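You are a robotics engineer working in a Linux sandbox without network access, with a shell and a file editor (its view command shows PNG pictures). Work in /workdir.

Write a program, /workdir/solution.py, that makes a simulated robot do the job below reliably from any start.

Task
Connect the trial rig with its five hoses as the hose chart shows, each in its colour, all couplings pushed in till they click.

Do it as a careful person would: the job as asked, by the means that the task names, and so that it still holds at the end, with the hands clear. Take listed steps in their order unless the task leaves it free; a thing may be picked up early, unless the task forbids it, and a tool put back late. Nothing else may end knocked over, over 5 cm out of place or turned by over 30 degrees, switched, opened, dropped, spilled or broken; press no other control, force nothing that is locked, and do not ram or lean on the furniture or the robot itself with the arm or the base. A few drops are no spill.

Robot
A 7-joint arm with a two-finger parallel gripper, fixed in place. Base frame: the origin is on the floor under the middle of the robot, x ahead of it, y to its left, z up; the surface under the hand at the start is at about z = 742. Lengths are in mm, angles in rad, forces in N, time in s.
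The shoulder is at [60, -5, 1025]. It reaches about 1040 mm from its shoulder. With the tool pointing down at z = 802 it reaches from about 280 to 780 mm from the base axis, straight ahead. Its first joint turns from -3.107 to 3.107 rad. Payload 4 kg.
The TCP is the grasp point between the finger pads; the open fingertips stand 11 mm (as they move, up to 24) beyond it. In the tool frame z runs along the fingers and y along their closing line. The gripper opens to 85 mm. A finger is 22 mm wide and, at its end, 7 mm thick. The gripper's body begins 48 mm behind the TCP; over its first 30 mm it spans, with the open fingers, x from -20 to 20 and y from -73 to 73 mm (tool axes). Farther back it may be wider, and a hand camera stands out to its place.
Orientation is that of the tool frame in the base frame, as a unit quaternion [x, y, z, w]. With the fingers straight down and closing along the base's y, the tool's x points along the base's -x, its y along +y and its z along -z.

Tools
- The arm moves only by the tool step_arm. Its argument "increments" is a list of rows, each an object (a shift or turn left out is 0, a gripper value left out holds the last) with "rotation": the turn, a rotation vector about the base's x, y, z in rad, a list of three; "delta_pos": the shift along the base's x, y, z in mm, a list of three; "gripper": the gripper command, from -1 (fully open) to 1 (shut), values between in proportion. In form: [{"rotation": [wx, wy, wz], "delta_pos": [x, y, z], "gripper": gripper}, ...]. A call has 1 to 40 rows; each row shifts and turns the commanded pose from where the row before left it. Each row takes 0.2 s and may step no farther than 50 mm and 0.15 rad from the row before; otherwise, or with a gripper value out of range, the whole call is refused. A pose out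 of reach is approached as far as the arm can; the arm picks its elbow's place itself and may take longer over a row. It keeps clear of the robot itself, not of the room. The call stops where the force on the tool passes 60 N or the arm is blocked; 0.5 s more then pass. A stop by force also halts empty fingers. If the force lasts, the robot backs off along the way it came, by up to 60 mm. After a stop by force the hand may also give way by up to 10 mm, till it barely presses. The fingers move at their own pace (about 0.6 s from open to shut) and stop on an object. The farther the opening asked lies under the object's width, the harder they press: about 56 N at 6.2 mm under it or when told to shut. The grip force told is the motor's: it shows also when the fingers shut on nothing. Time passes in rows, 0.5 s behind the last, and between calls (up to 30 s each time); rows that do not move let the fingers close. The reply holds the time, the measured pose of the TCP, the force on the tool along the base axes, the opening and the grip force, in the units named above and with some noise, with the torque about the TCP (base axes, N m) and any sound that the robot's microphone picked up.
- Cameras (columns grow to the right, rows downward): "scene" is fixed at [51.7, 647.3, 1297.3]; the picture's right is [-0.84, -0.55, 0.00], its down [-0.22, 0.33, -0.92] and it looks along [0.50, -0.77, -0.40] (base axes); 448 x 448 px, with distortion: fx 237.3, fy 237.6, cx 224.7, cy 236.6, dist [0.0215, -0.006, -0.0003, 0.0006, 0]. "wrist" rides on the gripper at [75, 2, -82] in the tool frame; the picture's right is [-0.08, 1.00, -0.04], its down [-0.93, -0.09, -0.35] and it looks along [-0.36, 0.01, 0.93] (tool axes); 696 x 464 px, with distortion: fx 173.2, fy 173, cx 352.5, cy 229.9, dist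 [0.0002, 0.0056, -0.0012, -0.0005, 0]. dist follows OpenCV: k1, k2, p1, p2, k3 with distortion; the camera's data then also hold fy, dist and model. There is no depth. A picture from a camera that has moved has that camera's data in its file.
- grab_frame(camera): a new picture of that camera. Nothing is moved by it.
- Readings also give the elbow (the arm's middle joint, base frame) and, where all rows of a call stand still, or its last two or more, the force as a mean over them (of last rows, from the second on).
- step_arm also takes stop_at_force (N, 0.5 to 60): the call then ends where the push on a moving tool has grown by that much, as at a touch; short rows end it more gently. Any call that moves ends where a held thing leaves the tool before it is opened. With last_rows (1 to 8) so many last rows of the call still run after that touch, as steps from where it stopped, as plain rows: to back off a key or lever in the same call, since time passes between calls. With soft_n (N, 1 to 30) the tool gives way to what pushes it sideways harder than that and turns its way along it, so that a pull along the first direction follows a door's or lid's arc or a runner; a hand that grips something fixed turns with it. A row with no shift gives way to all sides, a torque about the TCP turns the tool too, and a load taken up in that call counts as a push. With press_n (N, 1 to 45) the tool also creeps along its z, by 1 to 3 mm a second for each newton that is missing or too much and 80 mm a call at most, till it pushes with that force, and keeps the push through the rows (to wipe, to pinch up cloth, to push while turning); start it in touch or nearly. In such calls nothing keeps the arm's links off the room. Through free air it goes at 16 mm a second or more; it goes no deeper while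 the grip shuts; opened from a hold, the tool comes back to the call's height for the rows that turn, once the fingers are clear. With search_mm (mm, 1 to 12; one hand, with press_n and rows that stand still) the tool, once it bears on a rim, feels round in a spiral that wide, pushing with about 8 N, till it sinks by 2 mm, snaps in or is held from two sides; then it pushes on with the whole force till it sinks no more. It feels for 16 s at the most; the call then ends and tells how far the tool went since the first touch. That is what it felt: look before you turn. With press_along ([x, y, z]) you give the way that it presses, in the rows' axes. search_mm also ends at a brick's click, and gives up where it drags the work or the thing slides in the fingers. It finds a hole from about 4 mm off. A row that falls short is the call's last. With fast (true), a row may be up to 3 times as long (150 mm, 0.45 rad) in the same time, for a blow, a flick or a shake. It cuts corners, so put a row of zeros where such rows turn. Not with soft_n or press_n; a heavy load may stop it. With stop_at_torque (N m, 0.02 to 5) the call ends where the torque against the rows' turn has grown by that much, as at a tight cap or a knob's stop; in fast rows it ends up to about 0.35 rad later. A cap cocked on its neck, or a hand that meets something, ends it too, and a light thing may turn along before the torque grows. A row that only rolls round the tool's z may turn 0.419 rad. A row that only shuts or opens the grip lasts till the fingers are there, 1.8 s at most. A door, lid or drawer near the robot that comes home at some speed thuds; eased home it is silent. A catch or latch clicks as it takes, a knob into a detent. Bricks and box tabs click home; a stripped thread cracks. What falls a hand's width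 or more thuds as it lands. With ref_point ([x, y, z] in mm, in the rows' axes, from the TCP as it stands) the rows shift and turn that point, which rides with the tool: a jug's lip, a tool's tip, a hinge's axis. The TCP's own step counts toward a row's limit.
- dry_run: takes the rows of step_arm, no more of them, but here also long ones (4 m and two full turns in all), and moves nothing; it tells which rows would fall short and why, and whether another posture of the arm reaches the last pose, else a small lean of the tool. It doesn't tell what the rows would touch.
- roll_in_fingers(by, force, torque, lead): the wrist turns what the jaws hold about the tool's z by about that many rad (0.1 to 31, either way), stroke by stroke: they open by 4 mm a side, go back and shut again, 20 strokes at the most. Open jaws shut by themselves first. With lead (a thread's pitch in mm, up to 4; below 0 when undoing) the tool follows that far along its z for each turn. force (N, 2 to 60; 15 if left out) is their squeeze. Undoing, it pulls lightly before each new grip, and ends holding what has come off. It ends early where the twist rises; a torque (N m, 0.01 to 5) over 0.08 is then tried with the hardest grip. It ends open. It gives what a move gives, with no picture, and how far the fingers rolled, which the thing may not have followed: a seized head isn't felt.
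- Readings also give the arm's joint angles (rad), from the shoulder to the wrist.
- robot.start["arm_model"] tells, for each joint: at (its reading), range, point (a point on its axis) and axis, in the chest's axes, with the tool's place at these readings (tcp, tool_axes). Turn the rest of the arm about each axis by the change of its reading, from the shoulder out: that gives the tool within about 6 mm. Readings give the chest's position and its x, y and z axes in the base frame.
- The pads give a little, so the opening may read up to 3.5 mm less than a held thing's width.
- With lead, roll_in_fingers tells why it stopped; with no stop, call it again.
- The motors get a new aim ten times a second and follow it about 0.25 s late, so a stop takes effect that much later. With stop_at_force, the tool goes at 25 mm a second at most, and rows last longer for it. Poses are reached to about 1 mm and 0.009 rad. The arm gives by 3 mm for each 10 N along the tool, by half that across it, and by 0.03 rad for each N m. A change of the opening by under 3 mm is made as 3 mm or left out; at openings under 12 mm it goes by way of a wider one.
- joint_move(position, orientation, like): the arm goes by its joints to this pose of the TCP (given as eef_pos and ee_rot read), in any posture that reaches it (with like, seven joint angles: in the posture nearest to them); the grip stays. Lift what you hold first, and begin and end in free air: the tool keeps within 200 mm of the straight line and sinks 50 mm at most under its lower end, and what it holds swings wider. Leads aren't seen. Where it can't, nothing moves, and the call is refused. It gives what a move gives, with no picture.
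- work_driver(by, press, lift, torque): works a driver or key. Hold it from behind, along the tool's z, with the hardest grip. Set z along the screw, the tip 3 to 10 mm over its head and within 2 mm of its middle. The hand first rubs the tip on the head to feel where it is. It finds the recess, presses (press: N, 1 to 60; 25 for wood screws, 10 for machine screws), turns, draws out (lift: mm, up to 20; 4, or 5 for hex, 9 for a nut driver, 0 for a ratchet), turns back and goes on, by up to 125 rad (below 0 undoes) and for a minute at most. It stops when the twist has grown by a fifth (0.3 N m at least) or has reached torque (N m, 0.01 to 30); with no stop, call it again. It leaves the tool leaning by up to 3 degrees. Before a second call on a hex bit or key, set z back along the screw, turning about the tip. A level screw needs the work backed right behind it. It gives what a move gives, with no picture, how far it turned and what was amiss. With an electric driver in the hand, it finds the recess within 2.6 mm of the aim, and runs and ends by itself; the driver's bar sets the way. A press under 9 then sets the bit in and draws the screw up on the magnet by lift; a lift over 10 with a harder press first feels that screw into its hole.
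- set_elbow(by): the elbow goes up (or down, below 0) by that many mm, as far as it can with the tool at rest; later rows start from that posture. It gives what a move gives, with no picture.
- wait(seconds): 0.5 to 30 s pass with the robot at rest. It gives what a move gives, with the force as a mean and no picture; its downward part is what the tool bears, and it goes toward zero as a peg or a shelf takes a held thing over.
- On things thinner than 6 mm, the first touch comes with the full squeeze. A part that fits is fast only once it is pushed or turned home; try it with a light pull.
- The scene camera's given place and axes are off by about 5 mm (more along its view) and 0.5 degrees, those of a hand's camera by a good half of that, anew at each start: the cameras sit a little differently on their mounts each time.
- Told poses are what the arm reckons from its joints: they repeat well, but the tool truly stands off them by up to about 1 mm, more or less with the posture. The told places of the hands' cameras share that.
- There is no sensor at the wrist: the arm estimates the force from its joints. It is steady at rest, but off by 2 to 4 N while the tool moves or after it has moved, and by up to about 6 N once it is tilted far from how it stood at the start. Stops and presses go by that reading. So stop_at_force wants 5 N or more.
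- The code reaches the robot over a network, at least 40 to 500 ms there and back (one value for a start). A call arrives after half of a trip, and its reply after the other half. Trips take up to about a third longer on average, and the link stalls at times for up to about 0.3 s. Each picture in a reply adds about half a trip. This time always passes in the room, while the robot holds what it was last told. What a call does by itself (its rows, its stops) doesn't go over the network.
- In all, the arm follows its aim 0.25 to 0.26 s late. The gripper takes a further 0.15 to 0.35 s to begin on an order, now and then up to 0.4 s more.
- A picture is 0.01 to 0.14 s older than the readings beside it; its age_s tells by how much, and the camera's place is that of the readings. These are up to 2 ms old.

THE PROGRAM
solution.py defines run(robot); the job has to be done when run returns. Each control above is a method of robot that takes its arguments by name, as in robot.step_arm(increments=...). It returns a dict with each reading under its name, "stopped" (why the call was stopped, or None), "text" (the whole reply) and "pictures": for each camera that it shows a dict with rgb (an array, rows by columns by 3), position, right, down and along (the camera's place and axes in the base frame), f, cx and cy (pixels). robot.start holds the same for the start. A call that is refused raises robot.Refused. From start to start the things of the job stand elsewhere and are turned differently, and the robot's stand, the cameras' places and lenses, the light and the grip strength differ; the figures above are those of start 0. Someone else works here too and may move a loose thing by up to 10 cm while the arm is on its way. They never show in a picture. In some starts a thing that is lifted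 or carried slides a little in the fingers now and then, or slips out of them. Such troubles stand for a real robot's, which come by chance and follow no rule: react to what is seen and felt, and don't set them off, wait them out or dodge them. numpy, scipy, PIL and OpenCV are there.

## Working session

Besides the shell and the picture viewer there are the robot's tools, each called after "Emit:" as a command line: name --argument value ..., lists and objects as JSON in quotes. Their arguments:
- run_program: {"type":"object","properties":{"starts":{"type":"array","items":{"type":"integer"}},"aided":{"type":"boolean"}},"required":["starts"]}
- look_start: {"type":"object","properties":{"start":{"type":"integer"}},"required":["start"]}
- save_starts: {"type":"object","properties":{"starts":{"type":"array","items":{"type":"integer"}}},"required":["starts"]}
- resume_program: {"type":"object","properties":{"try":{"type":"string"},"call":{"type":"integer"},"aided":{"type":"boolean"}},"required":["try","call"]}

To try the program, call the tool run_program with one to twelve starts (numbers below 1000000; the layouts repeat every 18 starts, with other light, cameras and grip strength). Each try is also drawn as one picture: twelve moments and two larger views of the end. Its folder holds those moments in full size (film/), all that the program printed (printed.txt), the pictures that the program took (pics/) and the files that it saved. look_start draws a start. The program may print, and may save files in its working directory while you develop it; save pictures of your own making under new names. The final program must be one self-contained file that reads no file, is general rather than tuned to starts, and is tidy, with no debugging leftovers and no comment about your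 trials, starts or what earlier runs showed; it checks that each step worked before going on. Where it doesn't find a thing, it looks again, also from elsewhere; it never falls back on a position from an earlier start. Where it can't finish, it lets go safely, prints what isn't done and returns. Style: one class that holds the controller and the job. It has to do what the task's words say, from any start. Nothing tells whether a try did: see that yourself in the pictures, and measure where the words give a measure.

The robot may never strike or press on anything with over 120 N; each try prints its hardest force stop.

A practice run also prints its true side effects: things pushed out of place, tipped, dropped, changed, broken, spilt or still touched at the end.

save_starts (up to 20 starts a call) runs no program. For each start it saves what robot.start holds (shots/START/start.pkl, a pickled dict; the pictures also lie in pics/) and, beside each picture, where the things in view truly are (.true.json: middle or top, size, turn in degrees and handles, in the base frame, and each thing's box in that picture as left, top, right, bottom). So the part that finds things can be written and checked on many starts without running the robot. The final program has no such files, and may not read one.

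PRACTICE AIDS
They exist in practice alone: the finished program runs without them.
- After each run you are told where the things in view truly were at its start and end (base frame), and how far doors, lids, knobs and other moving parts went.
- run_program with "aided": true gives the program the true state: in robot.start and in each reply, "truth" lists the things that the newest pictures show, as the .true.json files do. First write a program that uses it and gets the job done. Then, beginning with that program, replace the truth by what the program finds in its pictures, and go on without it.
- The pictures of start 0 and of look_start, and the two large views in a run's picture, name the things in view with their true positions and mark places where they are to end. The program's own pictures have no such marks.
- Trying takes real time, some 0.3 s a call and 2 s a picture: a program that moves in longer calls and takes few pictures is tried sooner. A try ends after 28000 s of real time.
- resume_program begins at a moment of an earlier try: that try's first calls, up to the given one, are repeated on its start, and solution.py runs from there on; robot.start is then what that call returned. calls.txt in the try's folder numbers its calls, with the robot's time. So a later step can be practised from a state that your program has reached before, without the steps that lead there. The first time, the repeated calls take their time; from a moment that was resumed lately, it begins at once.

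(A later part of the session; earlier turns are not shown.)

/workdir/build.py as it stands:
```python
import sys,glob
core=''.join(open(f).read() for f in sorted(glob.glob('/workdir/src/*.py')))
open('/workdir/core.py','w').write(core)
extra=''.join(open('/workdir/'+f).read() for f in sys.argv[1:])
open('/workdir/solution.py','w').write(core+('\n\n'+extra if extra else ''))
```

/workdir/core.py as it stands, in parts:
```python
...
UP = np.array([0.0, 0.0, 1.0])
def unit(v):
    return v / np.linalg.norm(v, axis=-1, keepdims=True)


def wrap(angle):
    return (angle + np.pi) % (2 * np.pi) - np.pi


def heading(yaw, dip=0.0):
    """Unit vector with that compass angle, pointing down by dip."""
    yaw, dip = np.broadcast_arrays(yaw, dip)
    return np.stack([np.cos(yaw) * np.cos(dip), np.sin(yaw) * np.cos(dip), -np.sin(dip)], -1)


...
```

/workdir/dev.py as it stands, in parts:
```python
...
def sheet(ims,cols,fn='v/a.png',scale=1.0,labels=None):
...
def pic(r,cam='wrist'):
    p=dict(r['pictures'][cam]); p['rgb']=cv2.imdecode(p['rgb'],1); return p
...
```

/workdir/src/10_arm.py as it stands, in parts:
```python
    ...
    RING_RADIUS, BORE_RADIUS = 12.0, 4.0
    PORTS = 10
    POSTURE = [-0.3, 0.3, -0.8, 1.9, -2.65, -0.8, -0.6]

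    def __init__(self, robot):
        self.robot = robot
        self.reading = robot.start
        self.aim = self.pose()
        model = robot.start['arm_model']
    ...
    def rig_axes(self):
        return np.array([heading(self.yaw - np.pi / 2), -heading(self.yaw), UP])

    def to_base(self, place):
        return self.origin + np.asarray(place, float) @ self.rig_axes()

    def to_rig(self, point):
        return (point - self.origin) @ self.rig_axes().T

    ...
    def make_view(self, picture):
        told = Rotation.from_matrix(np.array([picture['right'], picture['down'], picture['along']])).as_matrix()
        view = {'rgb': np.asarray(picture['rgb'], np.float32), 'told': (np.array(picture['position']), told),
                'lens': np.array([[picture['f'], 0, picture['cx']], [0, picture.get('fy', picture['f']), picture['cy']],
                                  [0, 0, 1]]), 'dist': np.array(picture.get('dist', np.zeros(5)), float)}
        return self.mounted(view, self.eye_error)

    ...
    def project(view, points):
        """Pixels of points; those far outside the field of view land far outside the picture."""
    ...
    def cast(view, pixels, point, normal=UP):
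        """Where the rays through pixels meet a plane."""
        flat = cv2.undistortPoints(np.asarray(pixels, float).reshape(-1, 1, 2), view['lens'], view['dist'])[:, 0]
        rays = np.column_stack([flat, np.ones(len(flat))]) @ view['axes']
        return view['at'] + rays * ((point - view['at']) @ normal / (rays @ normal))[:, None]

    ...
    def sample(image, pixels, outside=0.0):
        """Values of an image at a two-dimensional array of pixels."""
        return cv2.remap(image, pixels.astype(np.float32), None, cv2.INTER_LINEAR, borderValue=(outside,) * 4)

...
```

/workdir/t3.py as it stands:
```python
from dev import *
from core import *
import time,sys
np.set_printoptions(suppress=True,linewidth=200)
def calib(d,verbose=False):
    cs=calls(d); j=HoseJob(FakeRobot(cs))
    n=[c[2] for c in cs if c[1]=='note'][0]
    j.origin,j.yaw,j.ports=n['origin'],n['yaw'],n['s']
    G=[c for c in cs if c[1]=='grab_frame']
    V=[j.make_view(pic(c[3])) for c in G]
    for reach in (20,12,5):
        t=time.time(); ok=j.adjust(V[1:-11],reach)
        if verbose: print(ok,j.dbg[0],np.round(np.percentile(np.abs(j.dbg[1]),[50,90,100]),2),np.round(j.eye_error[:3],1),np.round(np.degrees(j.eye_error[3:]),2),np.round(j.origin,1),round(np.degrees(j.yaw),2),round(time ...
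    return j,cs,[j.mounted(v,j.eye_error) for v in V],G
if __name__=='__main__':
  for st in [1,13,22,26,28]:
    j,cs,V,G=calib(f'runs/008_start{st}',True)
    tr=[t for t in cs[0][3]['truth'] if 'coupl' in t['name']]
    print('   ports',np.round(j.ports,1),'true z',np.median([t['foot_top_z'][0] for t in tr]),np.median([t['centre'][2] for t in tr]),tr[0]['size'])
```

View /workdir/v/a.png

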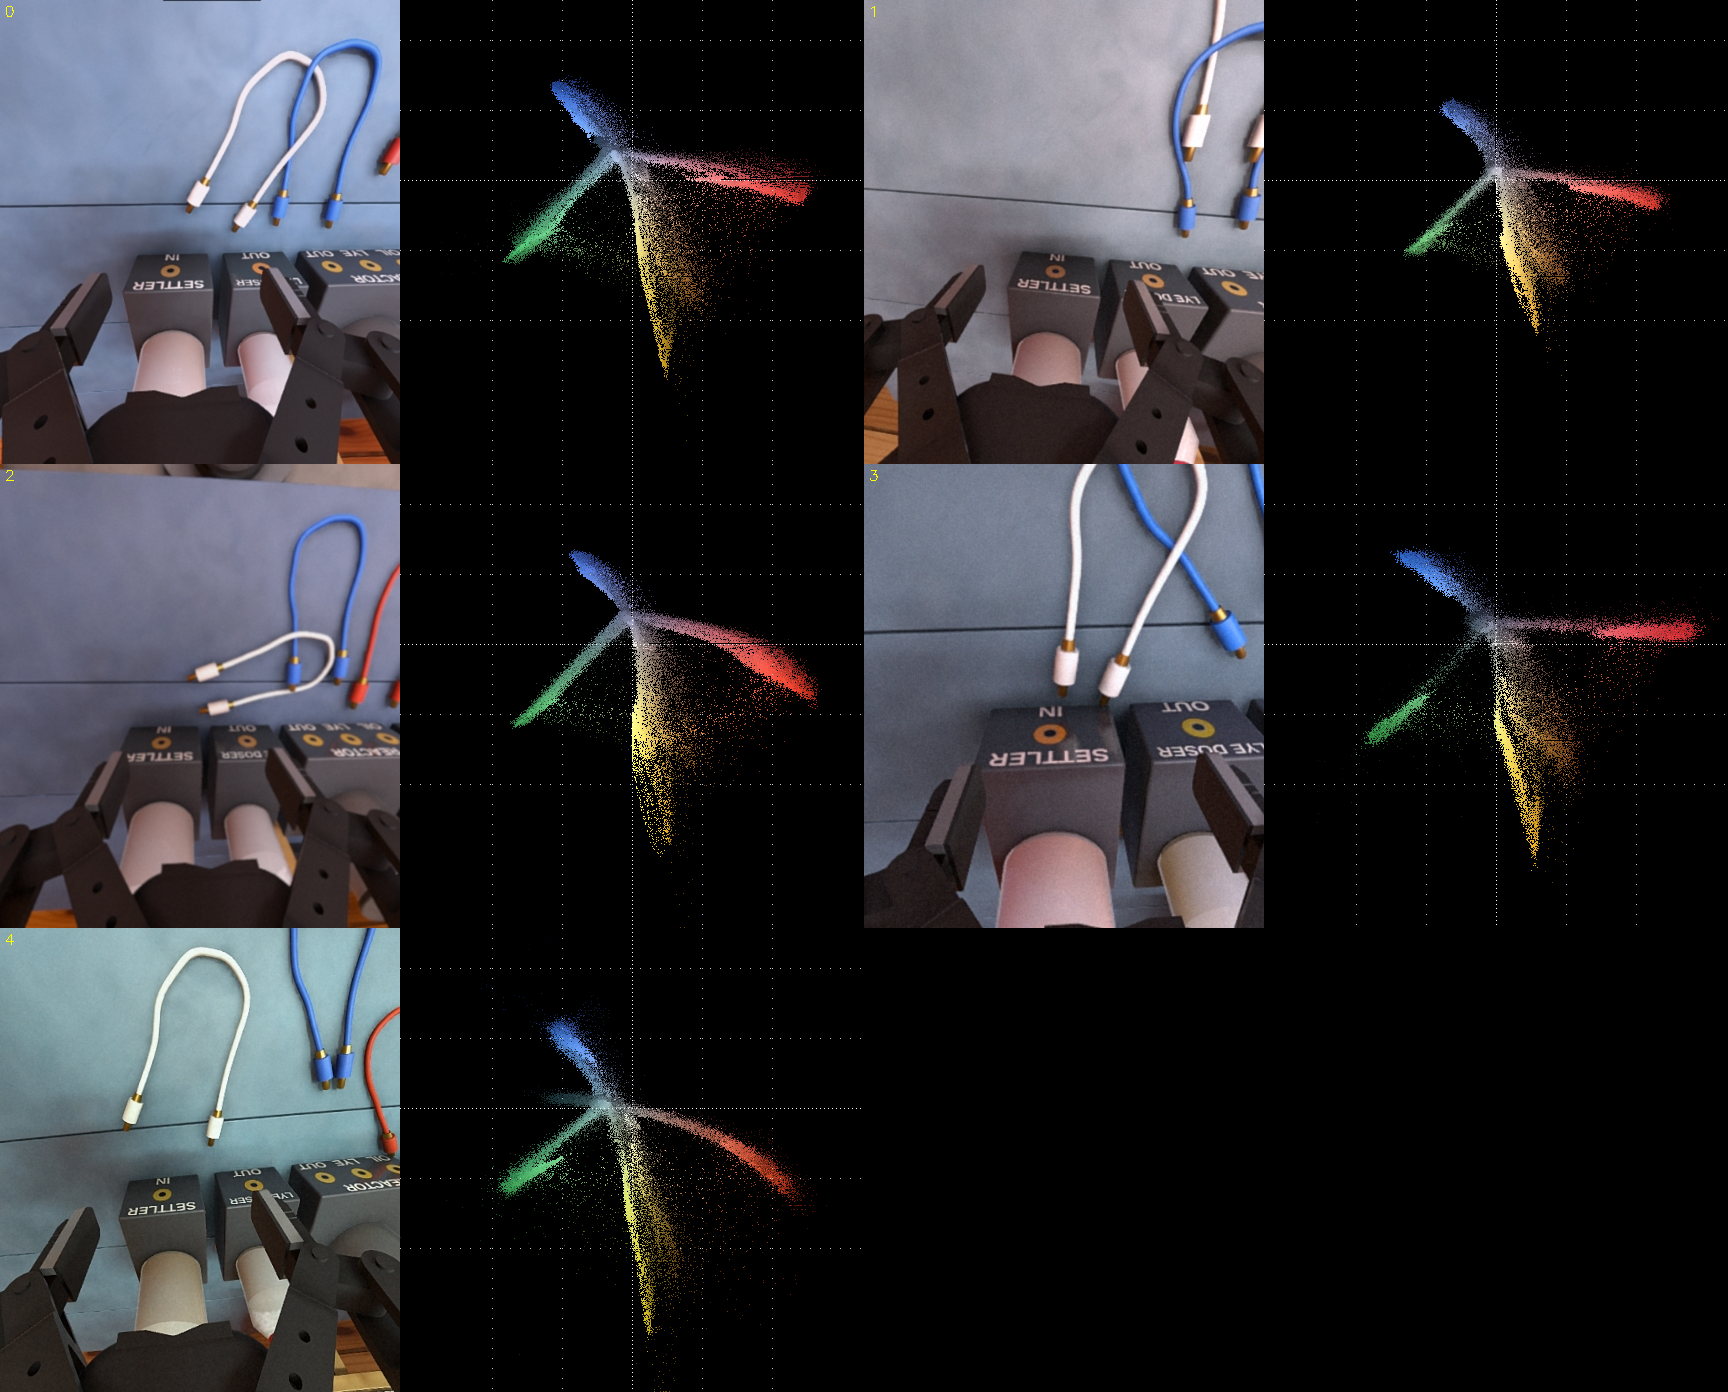

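```bash
cd /workdir; python3 - <<'EOF'
p='src/10_arm.py'; s=open(p).read()
s=s.replace("""[0, 0, 1]]), 'dist': np.array(picture.get('dist', np.zeros(5)), float)}""","""[0, 0, 1]]), 'dist': np.array(picture.get('dist', np.zeros(5)), float),
                'hand': self.pose(), 'opening': self.reading['opening']}""")
s=s.replace("    PORTS = 10\n","""    PORTS = 10
    COLOURS = ('yellow', 'green', 'red', 'blue', 'white')
    BRASS, BENCH, SEEN = 5, 6, 7
    SLEEVE_RADIUS, SLEEVE_HALF, NOSE, TAIL = 8.1, 12.0, 26.0, 20.0
    CELL = 2.0
    LEVELS = np.arange(-1.0, 90.0, 2.0)
""")
open(p,'w').write(s)
EOF
cat > src/40_see.py <<'EOF'
    # ---------------------------------------------------------------- hoses

    @staticmethod
    def finger_tip(opening):
        """How far the fingertips stand beyond the TCP."""
        return np.interp(opening, [0, 16, 32, 50, 70, 85], [23.5, 23.5, 23.0, 21.0, 16.0, 10.0])

    def clear_of_hand(self, view):
        """Mask of the pixels that the gripper doesn't hide."""
        rows, columns = view['rgb'].shape[:2]
        pixels = np.stack(np.meshgrid(np.arange(1.5, columns, 4), np.arange(1.5, rows, 4)), -1)
        position, axes = view['hand']
        points = self.cast(view, pixels, position + 11 * axes[:, 0], axes[:, 0])
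        ahead = (points - view['at']) @ view['axes'][2] > 0
        _, y, z = ((points - position) @ axes).T
        y, back, half = np.abs(y), self.finger_tip(view['opening']) - z, view['opening'] / 2
        hand = (z < -42) | ((back > -2) & (y > 0.62 * half - 1) & ((y < half + 17) | (back > 36)))
        clear = np.uint8(~(hand & ahead)).reshape(pixels.shape[:2])
        clear = cv2.resize(cv2.erode(clear, np.ones((3, 3))), (columns, rows), interpolation=cv2.INTER_NEAREST)
        clear[:3] = 0
        return clear.astype(np.float32)

    def classify(self, view):
        """Add to a view how much each pixel looks like each hose, like brass and like the bench.

        Hues are taken against the bench's own colour, which takes out the cast of light and camera.
        """
        def ramp(value, low, high):
            return np.clip((value - low) / (high - low), 0, 1)

        rgb = cv2.GaussianBlur(view['rgb'], (0, 0), 0.6) + 10
        seen = self.clear_of_hand(view)
        tint = np.log(rgb[..., [0, 2]] / rgb[..., 1:2])
        strip = np.stack(np.meshgrid(np.arange(-150, self.ports[-1] + 250, 6), np.arange(20, 200, 6), [0]), -1)[:, :, 0]
        pixels = self.project(view, self.to_base(strip))
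        on_bench = self.sample(seen, pixels) > 0.99
        if on_bench.sum() > 50:
            self.bench_colour = np.median(self.sample(np.dstack([tint, rgb[..., 0]]), pixels)[on_bench], 0)
        tint -= self.bench_colour[:2]
        strength, hue = cv2.cartToPolar(tint[..., 0].copy(), tint[..., 1].copy(), angleInDegrees=True)
        lit = ramp(rgb.max(-1), 40, 65)

        def hued(middle, width, low, high, soft=10):
            return ramp(np.abs((hue - middle + 180) % 360 - 180), width + soft, width) * ramp(strength, low, high) * lit

        pale = np.minimum(rgb[..., 0], 1.15 * rgb[..., 1])
        ground = cv2.medianBlur(np.uint8(np.clip(pale, 0, 255)), 61).astype(np.float32)
        ground = np.maximum(ground, 0.9 * self.bench_colour[2])
        white = (ramp(pale / ground, 1.12, 1.34) * ramp(strength, 0.62, 0.45)
                 * ramp(tint[..., 0] - tint[..., 1], -0.04, 0.05))
        maps = [hued(274, 11, 0.32, 0.62, 9) * (1 - white), hued(222, 22, 0.2, 0.55), hued(350, 22, 0.25, 0.7),
                hued(128, 22, 0.13, 0.34), white, hued(297, 15, 0.25, 0.55, 12),
                ramp(strength, 0.16, 0.1) * ramp(rgb[..., 0] / self.bench_colour[2], 0.45, 0.6), np.ones_like(seen)]
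        view['maps'] = (np.dstack(maps) * seen[..., None]).astype(np.float32)
        return view

    def carve(self, views, low, high):
        """Rebuild the hoses over the bench from s = low to high out of several views.

        Returns the grid's corner, a volume per colour that is high inside that hose, and a map of the bare bench.
        """
        corner = np.array([low, 4.0, self.LEVELS[0]])
        size = int((high - low) / self.CELL), int(400 / self.CELL)
        sums = np.zeros((2, len(self.LEVELS), size[1], size[0], 4), np.float32)
        for view in views:
            maps = view['maps'].copy()
            maps[..., self.BRASS] = maps[..., self.SEEN] - maps[..., :self.BENCH].max(-1)
            rows, columns = maps.shape[:2]
            lookup = cv2.initUndistortRectifyMap(view['lens'], view['dist'], None, view['lens'], (columns, rows),
                                                 cv2.CV_32FC2)[0]
            lookup[np.linalg.norm(lookup - view['lens'][:2, 2], axis=-1) > 1.35 * view['lens'][0, 0]] = -9
            camera = view['lens'] @ view['axes']
            for total, part in zip(sums, (maps[..., :4], maps[..., 4:])):
                flat = self.sample(np.ascontiguousarray(part), lookup)
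                for layer, level in zip(total, self.LEVELS):
                    start = self.to_base([corner[0], corner[1], level]) - view['at']
                    warp = camera @ np.column_stack([*(self.CELL * self.rig_axes()[:2]), start])
                    layer += cv2.warpPerspective(flat, warp, size, flags=cv2.INTER_LINEAR | cv2.WARP_INVERSE_MAP)
        sums = np.concatenate(sums, -1)
        misses = sums[..., self.BRASS]
        volumes = [sums[..., k] / (sums[..., k] + 1.5 * misses + 0.7) for k in range(len(self.COLOURS))]
        return corner, volumes, sums[0, ..., self.BENCH] / np.maximum(sums[0, ..., self.SEEN], 1)

    def hose_points(self, corner, volume):
        """Places along the middle of whatever a volume holds, without stray specks."""
        smooth = ndimage.gaussian_filter(volume, (1.2, 0.6, 0.6))
        inside = smooth > 0.45
        labels, count = ndimage.label(inside, np.ones((3, 3, 3)))
        ridge = inside & (smooth >= ndimage.maximum_filter(smooth, (9, 1, 1)))
        ridge &= smooth > ndimage.maximum_filter(smooth, (5, 3, 3)) - 0.1
        ridge &= (np.bincount(labels[ridge & (smooth > 0.55)], minlength=count + 1) >= 8)[labels]
        return corner + self.CELL * np.argwhere(ridge)[:, ::-1]

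    def coupling_score(self, views, colour, poses):
        """How well couplings with these poses (s, t, h, turn, dip) explain the views, 1 at best."""
        middle = self.to_base(poses[:, :3])
        axis = heading(self.yaw + poses[:, 3], poses[:, 4])
        half, radius = self.SLEEVE_HALF, self.SLEEVE_RADIUS
        total, weight = 0.0, 20.0
        for view in views:
            ray = unit(middle - view['at'])
            side = np.cross(axis, ray)
            slant = np.clip((axis * ray).sum(1) / np.linalg.norm(side, axis=1), -2, 2)
            front = half + np.where(slant > 0, radius, 3.5) * slant
            rear = -half + np.where(slant > 0, 5.0, radius) * slant
            tip, end = self.NOSE + 2 * np.abs(slant), half + 5.3 * np.abs(slant)
            # along the axis, across it, weight of the hose's colour, weight of brass
            probes = [(a, b, w, 0) for a in (-9, -4.5, 0, 4.5, 9) for b, w in
                      ((0, 1), (radius - 1.4, 1), (1.4 - radius, 1), (radius + 1.6, -1), (-radius - 1.6, -1))]
            probes += [(way * (end + a), b, w, 0) for way in (-1, 1) for b in (-6, 6) for a, w in ((-2, 1), (2.5, -1))]
            probes += [(front - 2, 0, 1, 0), (rear + 2, 0, 1, 0), (front + 2.5, 0, -1, 1), (rear - 2.5, 0, -1, 1),
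                       ((front + tip) / 2, 0, 0, 1.5), (tip - 2.5, 0, -1, 1.5), (tip + 3, 0, -1, -1.5),
                       (-self.TAIL - 5, 0, 1.5, 0), (-self.TAIL - 10, 0, 1.5, 0)]
            along = np.stack([np.broadcast_to(probe[0], slant.shape) for probe in probes], 1)
            across, own, brass = np.array([probe[1:] for probe in probes], float).T
            points = middle[:, None] + along[..., None] * axis[:, None] + across[:, None] * unit(side)[:, None]
            found = self.sample(view['probe', colour], self.project(view, points))
            sharpness = np.minimum(view['lens'][0, 0] / np.linalg.norm(middle - view['at'], axis=1), 1.3) / 0.7
            sharpness = sharpness ** 2 / (1 + 0.5 * slant ** 2)
            total = total + sharpness * (found[..., 0] @ own + found[..., 1] @ brass)
            weight = weight + sharpness * (found[..., 2] @ (np.maximum(own, 0) + np.maximum(brass, 0)))
        return total / weight

    def views_of(self, views, colour, place):
        """The nearest views that show a place, made ready for coupling_score."""
        point = self.to_base(place)
        views = [view for view in sorted(views, key=lambda view: np.linalg.norm(view['at'] - point))
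                 if unit(point - view['at']) @ view['axes'][2] > 0.6
                 and self.sample(view['maps'][..., self.SEEN], self.project(view, point[None, None]))[0, 0] > 0.5][:5]
        for view in views:
            if ('probe', colour) not in view:
                maps = view['maps']
                hidden = np.delete(maps[..., :self.BRASS], colour, -1).max(-1) * (1 - maps[..., self.BRASS])
                view['probe', colour] = np.dstack([maps[..., colour], maps[..., self.BRASS],
                                                   maps[..., self.SEEN] - 0.7 * hidden])
        return views

    def refine_coupling(self, views, colour, pose, spread=1.0):
        """The best pose near a given one, and its score."""
        random = np.random.default_rng(0)
        pose, scatter = np.array(pose, float), np.diag(spread * np.array([3.0, 3.0, 3.0, 0.15, 0.15]))
        for _ in range(12):
            tries = pose + random.standard_normal((160, 5)) @ scatter.T
            best = tries[np.argsort(-self.coupling_score(views, colour, tries))[:20]]
            scatter = np.linalg.cholesky(0.7 * (best - pose).T @ (best - pose) / len(best) + 0.2 * scatter @ scatter.T)
            pose = best.mean(0)
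        pose[3] = wrap(pose[3])
        return pose, self.coupling_score(views, colour, pose[None])[0]

    def find_couplings(self, views, colour, corner, volume):
        """Poses of up to two couplings of a colour, the surest first."""
        thick = ndimage.gaussian_filter(np.maximum(volume - 0.3, 0), 2.2)
        peaks = np.argwhere((thick == ndimage.maximum_filter(thick, (9, 5, 5))) & (thick > 0.15))
        peaks = sorted(peaks, key=lambda peak: -thick[tuple(peak)])[:5]
        tries = np.array(list(itertools.product((-7, 0, 7), (-7, 0, 7), [0], np.arange(24) * np.pi / 12,
                                                (-0.4, 0, 0.4, 0.8))))
        found = []
        for peak in peaks:
            place = corner + self.CELL * peak[::-1]
            near = self.views_of(views, colour, place)
            if len(near) < 2:
                continue
            poses = tries + np.r_[place, 0, 0]
            scores = self.coupling_score(near, colour, poses)
            for _ in range(3):
                start = poses[scores.argmax()]
                found.append(self.refine_coupling(near, colour, start))
                alike = np.abs(wrap(poses[:, 3] - start[3])) < 1.0
                scores[alike & (np.linalg.norm(poses[:, :2] - start[:2], axis=1) < 12)] = -1
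        kept = []
        for pose, score in sorted(found, key=lambda entry: -entry[1]):
            if score > 0.42 and all(np.linalg.norm(pose[:3] - other[:3]) > 13 for other in kept):
                kept.append(np.r_[pose, score])
        self.dbg = found
        return kept

EOF
python3 build.py; cat > t6.py <<'EOF'
from t3 import *
COL=np.array([[255,230,0],[0,220,60],[255,40,40],[60,110,255],[255,255,255]])
def allviews(j,cs):
    V=[]
    for c in cs:
        if 'eef_pos' in c[3]: j.reading=c[3]
        if c[1]=='grab_frame': V.append(j.make_view(pic(c[3]))); V[-1]['n']=c[0]
    return V
if __name__=='__main__':
  ims=[]
  for st in [1,13,22,26,28]:
    j,cs,V,G=calib(f'runs/008_start{st}')
    V=allviews(j,cs)[-8:]
    t0=time.time(); V=[j.classify(v) for v in V]; t1=time.time()
    corner,vols,bench=j.carve(V,-120,780); t2=time.time()
    im=np.dstack([bench*70]*3).astype(np.uint8); im=cv2.resize(im,None,fx=2,fy=2)
    side=np.zeros((95,im.shape[1],3),np.uint8)
    truth={}
    for c in G:
        for t in c[3]['truth']: truth[t['name'],tuple(t['centre'])]=t
    for k,vol in enumerate(vols):
        P=j.hose_points(corner,vol)
        for p in (P-corner).astype(int): im[p[1]:p[1]+2,p[0]:p[0]+2]=COL[k]; side[92-p[2]:94-p[2],p[0]:p[0]+2]=COL[k]
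        out=[]
        for c in j.find_couplings(V,k,corner,vol):
            a=heading(j.yaw+c[3],c[4]); m=j.to_base(c[:3])+3*a
            t=min((t for t in truth.values() if t['name']==j.COLOURS[k]+' coupling'),key=lambda t:np.linalg.norm(t['centre']-m))
            e=m-t['centre']
            out.append('%.2f ax%.1f lat%.1f z%.1f yaw%.0f dip%.0f/%d'%(c[5],e@a,e@np.cross(UP,a),e[2],(np.degrees(j.yaw+c[3])-t['yaw'])%180-90,np.degrees(c[4]),90-t['tilt']))
            q=j.to_rig(m+23*a)-corner; p=c[:3]-corner
            cv2.arrowedLine(im,(int(p[0]),int(p[1])),(int(q[0]),int(q[1])),(255,0,255),1,tipLength=.3)
        print(st,j.COLOURS[k],' | '.join(out))
    print('time',t1-t0,t2-t1,time.time()-t2)
    ims.append(np.vstack([im,side]))
  sheet(ims,2)
EOF
python3 t6.py
```

```text
1 yellow 0.65 ax-0.2 lat1.0 z0.9 yaw2 dip-2/0 | 0.50 ax-0.5 lat2.1 z0.3 yaw2 dip-2/0
1 green 0.78 ax0.8 lat0.9 z0.0 yaw0 dip-0/0 | 0.77 ax0.0 lat1.2 z-0.1 yaw1 dip1/0
1 red 0.83 ax0.1 lat0.4 z-0.6 yaw0 dip1/0 | 0.82 ax-0.1 lat0.9 z-0.7 yaw1 dip0/0
1 blue 0.76 ax0.9 lat0.5 z-0.5 yaw2 dip1/0 | 0.74 ax0.1 lat0.8 z-0.1 yaw1 dip0/0
1 white 0.75 ax-1.0 lat0.5 z1.0 yaw1 dip-1/0 | 0.72 ax-0.4 lat0.9 z0.9 yaw-0 dip3/5
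time 0.368807315826416 1.3446662425994873 4.836779356002808
13 yellow 0.63 ax0.9 lat-1.4 z1.2 yaw-0 dip-2/0 | 0.59 ax0.7 lat-0.6 z0.2 yaw1 dip-2/0
13 green 0.79 ax0.9 lat-0.1 z1.2 yaw0 dip-1/0 | 0.78 ax0.5 lat-1.0 z1.3 yaw-0 dip-0/0
13 red 0.83 ax0.0 lat-0.5 z0.9 yaw1 dip-0/0 | 0.81 ax0.8 lat-0.5 z0.7 yaw1 dip-2/0
13 blue 0.78 ax0.3 lat-0.3 z1.4 yaw-0 dip-2/0 | 0.77 ax-0.2 lat0.1 z1.3 yaw-0 dip0/0
13 white 0.73 ax0.1 lat-0.8 z1.0 yaw-1 dip-3/0 | 0.71 ax0.1 lat0.0 z1.1 yaw1 dip-4/0
time 0.3560018539428711 1.3969335556030273 4.449456214904785
22 yellow 0.76 ax-0.7 lat-0.1 z0.2 yaw2 dip2/0 | 0.72 ax-1.0 lat0.1 z0.1 yaw-1 dip-2/0
22 green 0.70 ax1.1 lat1.6 z0.9 yaw-0 dip-2/0 | 0.69 ax0.9 lat1.0 z0.5 yaw-2 dip0/0
22 red 0.74 ax-0.2 lat0.6 z-0.1 yaw0 dip1/0 | 0.68 ax1.2 lat0.7 z-0.2 yaw0 dip-1/0
22 blue 0.72 ax1.1 lat1.4 z0.2 yaw0 dip-0/0 | 0.72 ax0.8 lat1.3 z0.4 yaw-1 dip-1/0
22 white 0.68 ax-0.1 lat-1.7 z2.4 yaw-7 dip-8/0 | 0.66 ax-0.1 lat-0.5 z2.5 yaw-3 dip-6/2
time 0.3305084705352783 1.2146353721618652 5.031128168106079
26 yellow 0.86 ax0.0 lat1.9 z1.9 yaw1 dip-1/0 | 0.85 ax-0.8 lat1.7 z2.0 yaw0 dip-0/0
26 green 0.92 ax-0.3 lat0.4 z1.4 yaw-0 dip-6/-8 | 0.91 ax0.2 lat1.2 z1.5 yaw-1 dip2/2 | 0.48 ax-33.7 lat-10.1 z0.7 yaw-11 dip16/2
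26 red 0.91 ax0.6 lat1.1 z0.7 yaw1 dip-3/0 | 0.90 ax0.4 lat1.4 z0.9 yaw-1 dip-2/0
26 blue 0.90 ax1.7 lat1.3 z1.5 yaw1 dip-3/0 | 0.89 ax1.2 lat1.8 z1.3 yaw2 dip-5/0
26 white 0.90 ax1.0 lat1.6 z1.5 yaw-1 dip-4/0 | 0.86 ax0.6 lat1.3 z0.8 yaw-0 dip-2/3
time 0.3693733215332031 1.4205410480499268 4.652146816253662
28 yellow 0.72 ax1.5 lat0.9 z0.2 yaw-0 dip-2/0 | 0.65 ax0.8 lat0.2 z0.2 yaw2 dip-3/0
28 green 0.84 ax1.1 lat-0.2 z0.9 yaw0 dip-1/0 | 0.82 ax1.0 lat-0.5 z0.7 yaw-0 dip0/0
28 red 0.81 ax2.0 lat-0.1 z0.7 yaw-0 dip2/0 | 0.77 ax1.4 lat-0.3 z1.2 yaw1 dip-0/0
28 blue 0.77 ax1.2 lat0.1 z1.4 yaw-1 dip-0/0 | 0.74 ax1.1 lat0.3 z1.1 yaw-0 dip-1/0
28 white 0.77 ax0.6 lat0.4 z1.6 yaw-2 dip0/0 | 0.73 ax1.2 lat0.2 z2.0 yaw-1 dip-1/0
time 0.3561065196990967 1.302537202835083 4.73911714553833
```

View /workdir/v/a.png

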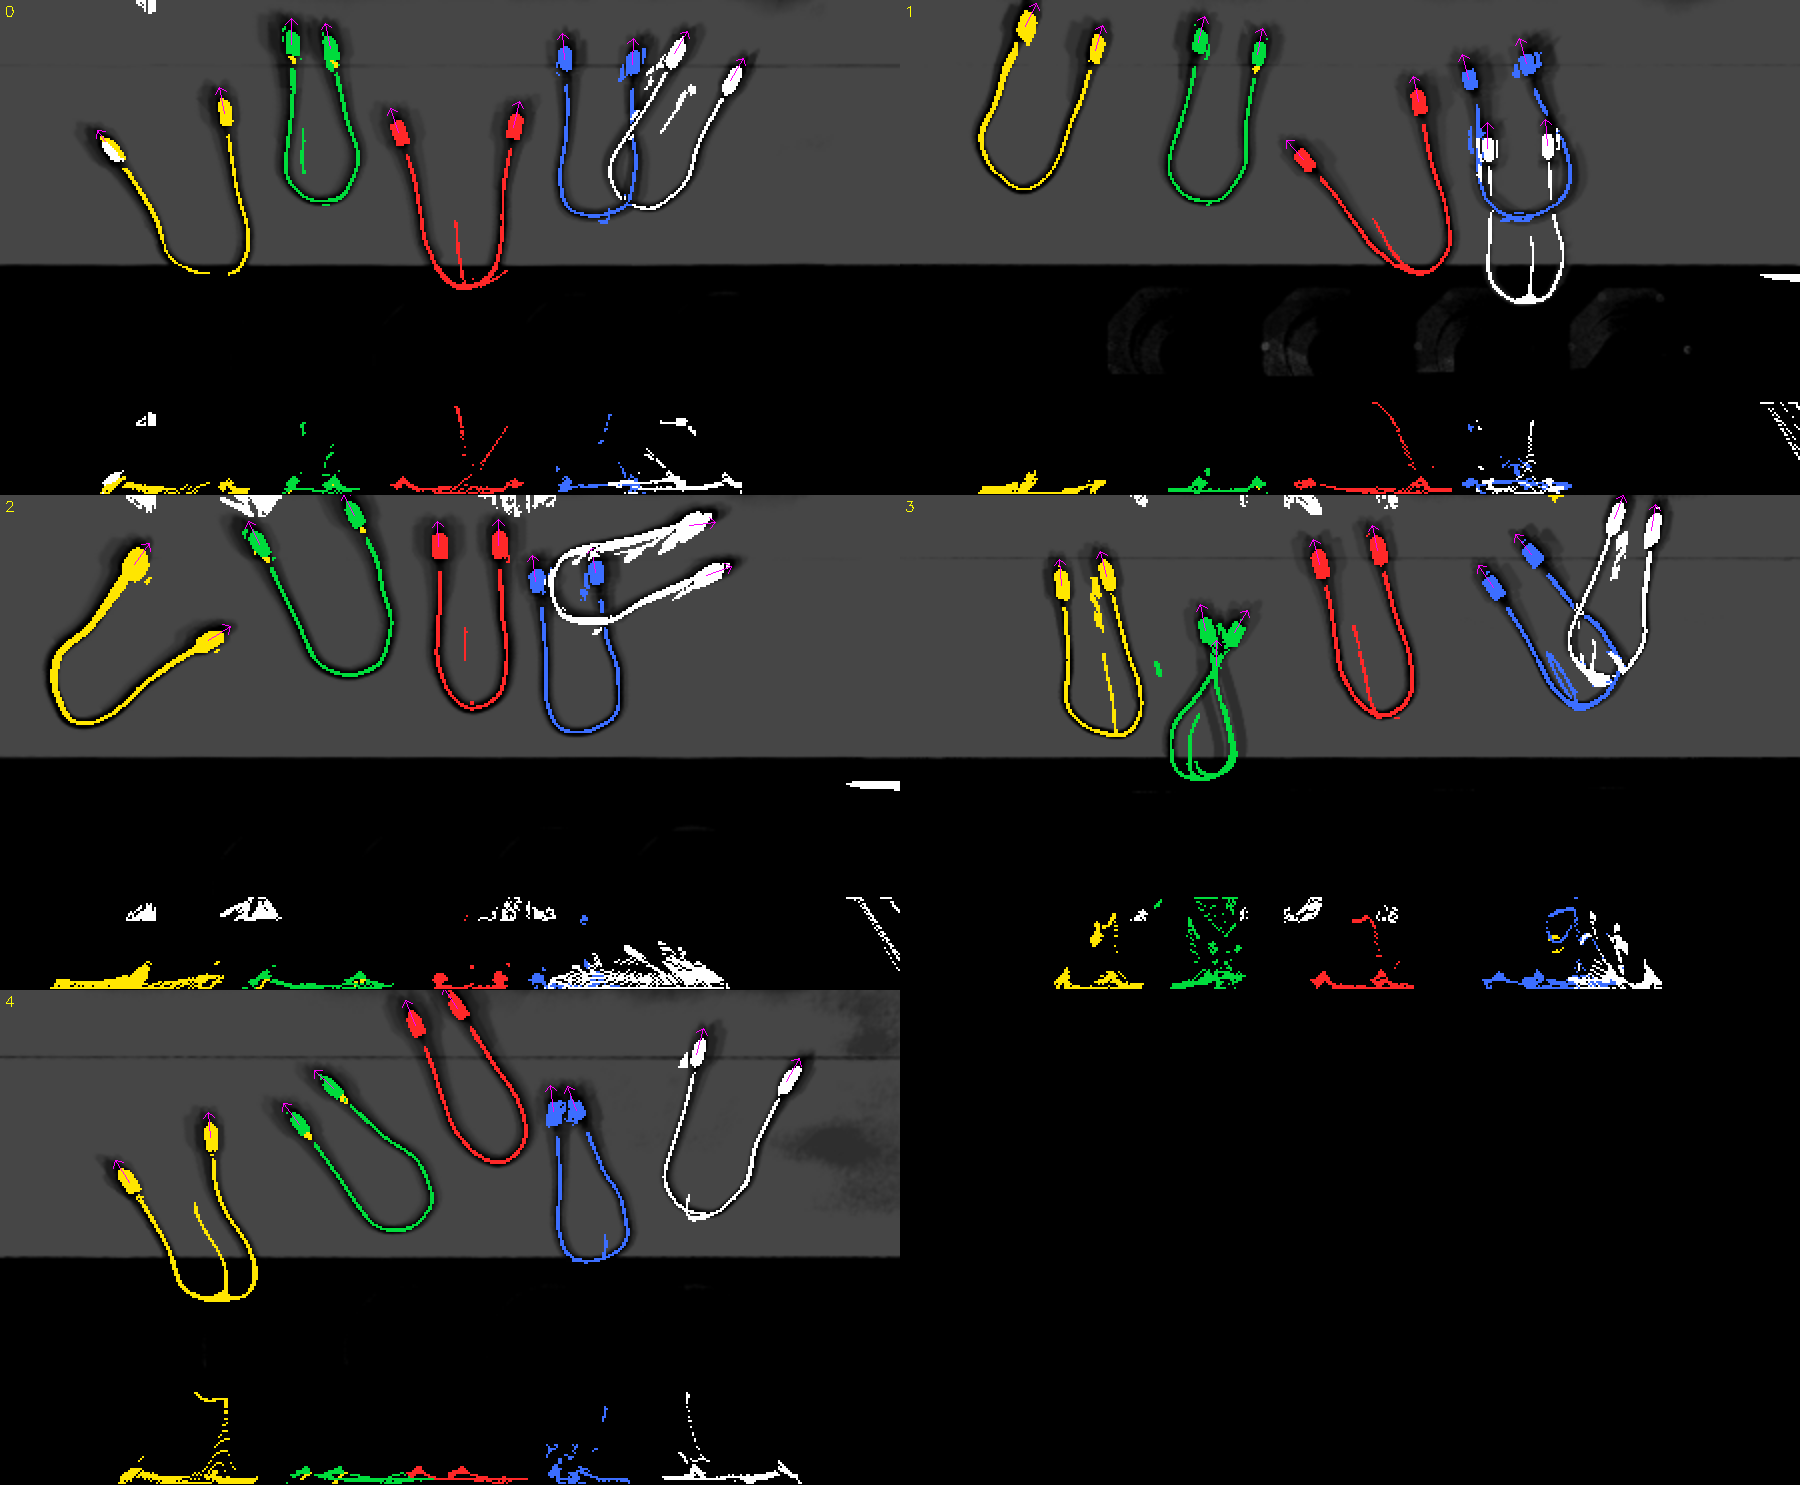

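```bash
cd /workdir && ls && cat src/00_head.py src/10_arm.py
```

```text
build.py
core.py
dev.py
exp.py
exp_head.py
pics
rec.py
runs
shots
solution.py
src
start0
t1.py
t2.py
t3.py
t4.py
t5.py
t6.py
v
"""Connect the trial rig with its five hoses as the hose chart shows.

Lengths are in mm and angles in rad. Places on the bench are given in the rig's
frame (s, t, h): s runs along the row of ports from left to right, t from the
ports' faces toward the robot, and h up from the bench.
"""
import itertools

import cv2
import numpy as np
from scipy import ndimage
from scipy.optimize import least_squares
from scipy.spatial import cKDTree
from scipy.spatial.transform import Rotation

UP = np.array([0.0, 0.0, 1.0])


def unit(v):
    return v / np.linalg.norm(v, axis=-1, keepdims=True)


def wrap(angle):
    return (angle + np.pi) % (2 * np.pi) - np.pi


def heading(yaw, dip=0.0):
    """Unit vector with that compass angle, pointing down by dip."""
    yaw, dip = np.broadcast_arrays(yaw, dip)
    return np.stack([np.cos(yaw) * np.cos(dip), np.sin(yaw) * np.cos(dip), -np.sin(dip)], -1)


def hand_axes(yaw, pitch, roll=0.0):
    """Tool axes with the fingers down, leaning ahead by pitch and to the left by roll."""
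    return Rotation.from_euler('ZXY', [yaw, roll, -pitch]).as_matrix() @ np.diag([-1.0, 1.0, -1.0])


class HoseJob:
    """The controller and the job."""

    BENCH_GUESS = 740.0
    PORT_HEIGHT = 38.0
    RING_RADIUS, BORE_RADIUS = 12.0, 4.0
    PORTS = 10
    COLOURS = ('yellow', 'green', 'red', 'blue', 'white')
    BRASS, BENCH, SEEN = 5, 6, 7
    SLEEVE_RADIUS, SLEEVE_HALF, NOSE, TAIL = 8.1, 12.0, 26.0, 20.0
    CELL = 2.0
    LEVELS = np.arange(-1.0, 90.0, 2.0)
    POSTURE = [-0.3, 0.3, -0.8, 1.9, -2.65, -0.8, -0.6]

    def __init__(self, robot):
        self.robot = robot
        self.reading = robot.start
        self.aim = self.pose()
        model = robot.start['arm_model']
        joints = np.array(model['point'])
        self.shoulder = joints[1] + robot.start['chest position']
        self.arm_length = np.linalg.norm(joints[3] - joints[1]) + np.linalg.norm(joints[5] - joints[3])
        self.hand_length = np.linalg.norm(joints[5] - model['tcp'])
        position, axes = self.pose()
        picture = robot.start['pictures']['wrist']
        self.eye = (picture['position'] - position) @ axes
        self.focal = picture['f']
        self.eye_error = np.zeros(6)
        self.origin, self.yaw = np.array([0.0, 0.0, self.BENCH_GUESS]), 0.0

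    # ------------------------------------------------------------------ arm

    def pose(self):
        return np.array(self.reading['eef_pos']), Rotation.from_quat(self.reading['ee_rot']).as_matrix()

    def step(self, rows, **options):
        """Run rows and keep track of the commanded pose. Returns why it stopped, or None."""
        self.reading = self.robot.step_arm(increments=rows, **options)
        if self.reading['stopped'] or 'press_n' in options:
            self.aim = self.pose()
        else:
            position, axes = self.aim
            for row in rows:
                position = position + row.get('delta_pos', 0.0)
                axes = Rotation.from_rotvec(row.get('rotation', [0, 0, 0])).as_matrix() @ axes
            self.aim = position, axes
        return self.reading['stopped']

    def move(self, *path, pace=35.0, opening=None, **options):
        """Go through (position, axes) poses in straight lines, pace mm a row."""
        rows, (position, axes) = [], self.aim
        for goal, goal_axes in path:
            shift, turn = goal - position, Rotation.from_matrix(goal_axes @ axes.T).as_rotvec()
            count = int(max(1, np.ceil(np.linalg.norm(shift) / pace), np.ceil(np.linalg.norm(turn) / 0.13)))
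            rows += [{'delta_pos': (shift / count).tolist(), 'rotation': (turn / count).tolist()} for _ in range(count)]
            position, axes = goal, goal_axes
        if opening is not None:
            rows[0]['gripper'] = 1 - opening / 42.5
        for first in range(0, len(rows), 40):
            if self.step(rows[first:first + 40], **options):
                break
        return self.reading['stopped']

    def set_opening(self, opening):
        self.step([{'gripper': 1 - opening / 42.5}])

    def spare_reach(self, position, axes):
        wrist = position - self.hand_length * axes[:, 2]
        return self.arm_length - np.linalg.norm(wrist - self.shoulder)

    def take_posture(self, position, axes):
        """Turn the wrist over, so that its last joint is far from its stops while it faces the rig."""
        self.reading = self.robot.joint_move(position=position.tolist(), like=self.POSTURE,
                                             orientation=Rotation.from_matrix(axes).as_quat().tolist())
        self.aim = self.pose()

    # --------------------------------------------------------------- camera

    def rig_axes(self):
        return np.array([heading(self.yaw - np.pi / 2), -heading(self.yaw), UP])

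    def to_base(self, place):
        return self.origin + np.asarray(place, float) @ self.rig_axes()

    def to_rig(self, point):
        return (point - self.origin) @ self.rig_axes().T

    def shoot(self):
        return self.make_view(self.robot.grab_frame(camera='wrist')['pictures']['wrist'])

    def make_view(self, picture):
        told = Rotation.from_matrix(np.array([picture['right'], picture['down'], picture['along']])).as_matrix()
        view = {'rgb': np.asarray(picture['rgb'], np.float32), 'told': (np.array(picture['position']), told),
                'lens': np.array([[picture['f'], 0, picture['cx']], [0, picture.get('fy', picture['f']), picture['cy']],
                                  [0, 0, 1]]), 'dist': np.array(picture.get('dist', np.zeros(5)), float),
                'hand': self.pose(), 'opening': self.reading['opening']}
        return self.mounted(view, self.eye_error)

    @staticmethod
    def mounted(view, error):
        """The view with the error of the camera's mount (shift and turn in its own axes) taken out."""
        position, axes = view['told']
        return dict(view, at=position + error[:3] @ axes, axes=Rotation.from_rotvec(error[3:]).as_matrix() @ axes)

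    @staticmethod
    def project(view, points):
        """Pixels of points; those far outside the field of view land far outside the picture."""
        local = (points - view['at']) @ view['axes'].T
        depth = np.maximum(local[..., 2], 1e-3)
        x, y = local[..., 0] / depth, local[..., 1] / depth
        r2 = x * x + y * y
        k1, k2, p1, p2, k3 = view['dist']
        gain = 1 + r2 * (k1 + r2 * (k2 + r2 * k3))
        lens = view['lens']
        u = lens[0, 0] * (x * gain + 2 * p1 * x * y + p2 * (r2 + 2 * x * x)) + lens[0, 2]
        v = lens[1, 1] * (y * gain + 2 * p2 * x * y + p1 * (r2 + 2 * y * y)) + lens[1, 2]
        return np.stack([np.where(r2 < 2.6, u, -99.0), np.where(r2 < 2.6, v, -99.0)], -1)

    @staticmethod
    def cast(view, pixels, point, normal=UP):
        """Where the rays through pixels meet a plane."""
        flat = cv2.undistortPoints(np.asarray(pixels, float).reshape(-1, 1, 2), view['lens'], view['dist'])[:, 0]
        rays = np.column_stack([flat, np.ones(len(flat))]) @ view['axes']
        return view['at'] + rays * ((point - view['at']) @ normal / (rays @ normal))[:, None]

    @staticmethod
    def sample(image, pixels, outside=0.0):
        """Values of an image at a two-dimensional array of pixels."""
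        return cv2.remap(image, pixels.astype(np.float32), None, cv2.INTER_LINEAR, borderValue=(outside,) * 4)

    def look_from(self, place, turn=0.0, pitch=0.0, roll=0.0, opening=None):
        """Take a picture with the camera at a place of the rig's frame."""
        while True:
            axes = hand_axes(self.yaw + turn, pitch, roll)
            position = self.to_base(place) - axes @ self.eye
            if self.spare_reach(position, axes) > 15:
                break
            place = self.to_rig(self.to_base(place) + 10 * unit((self.shoulder - position) * [1, 1, 0]))
        self.move((position, axes), opening=opening)
        return self.shoot()
```

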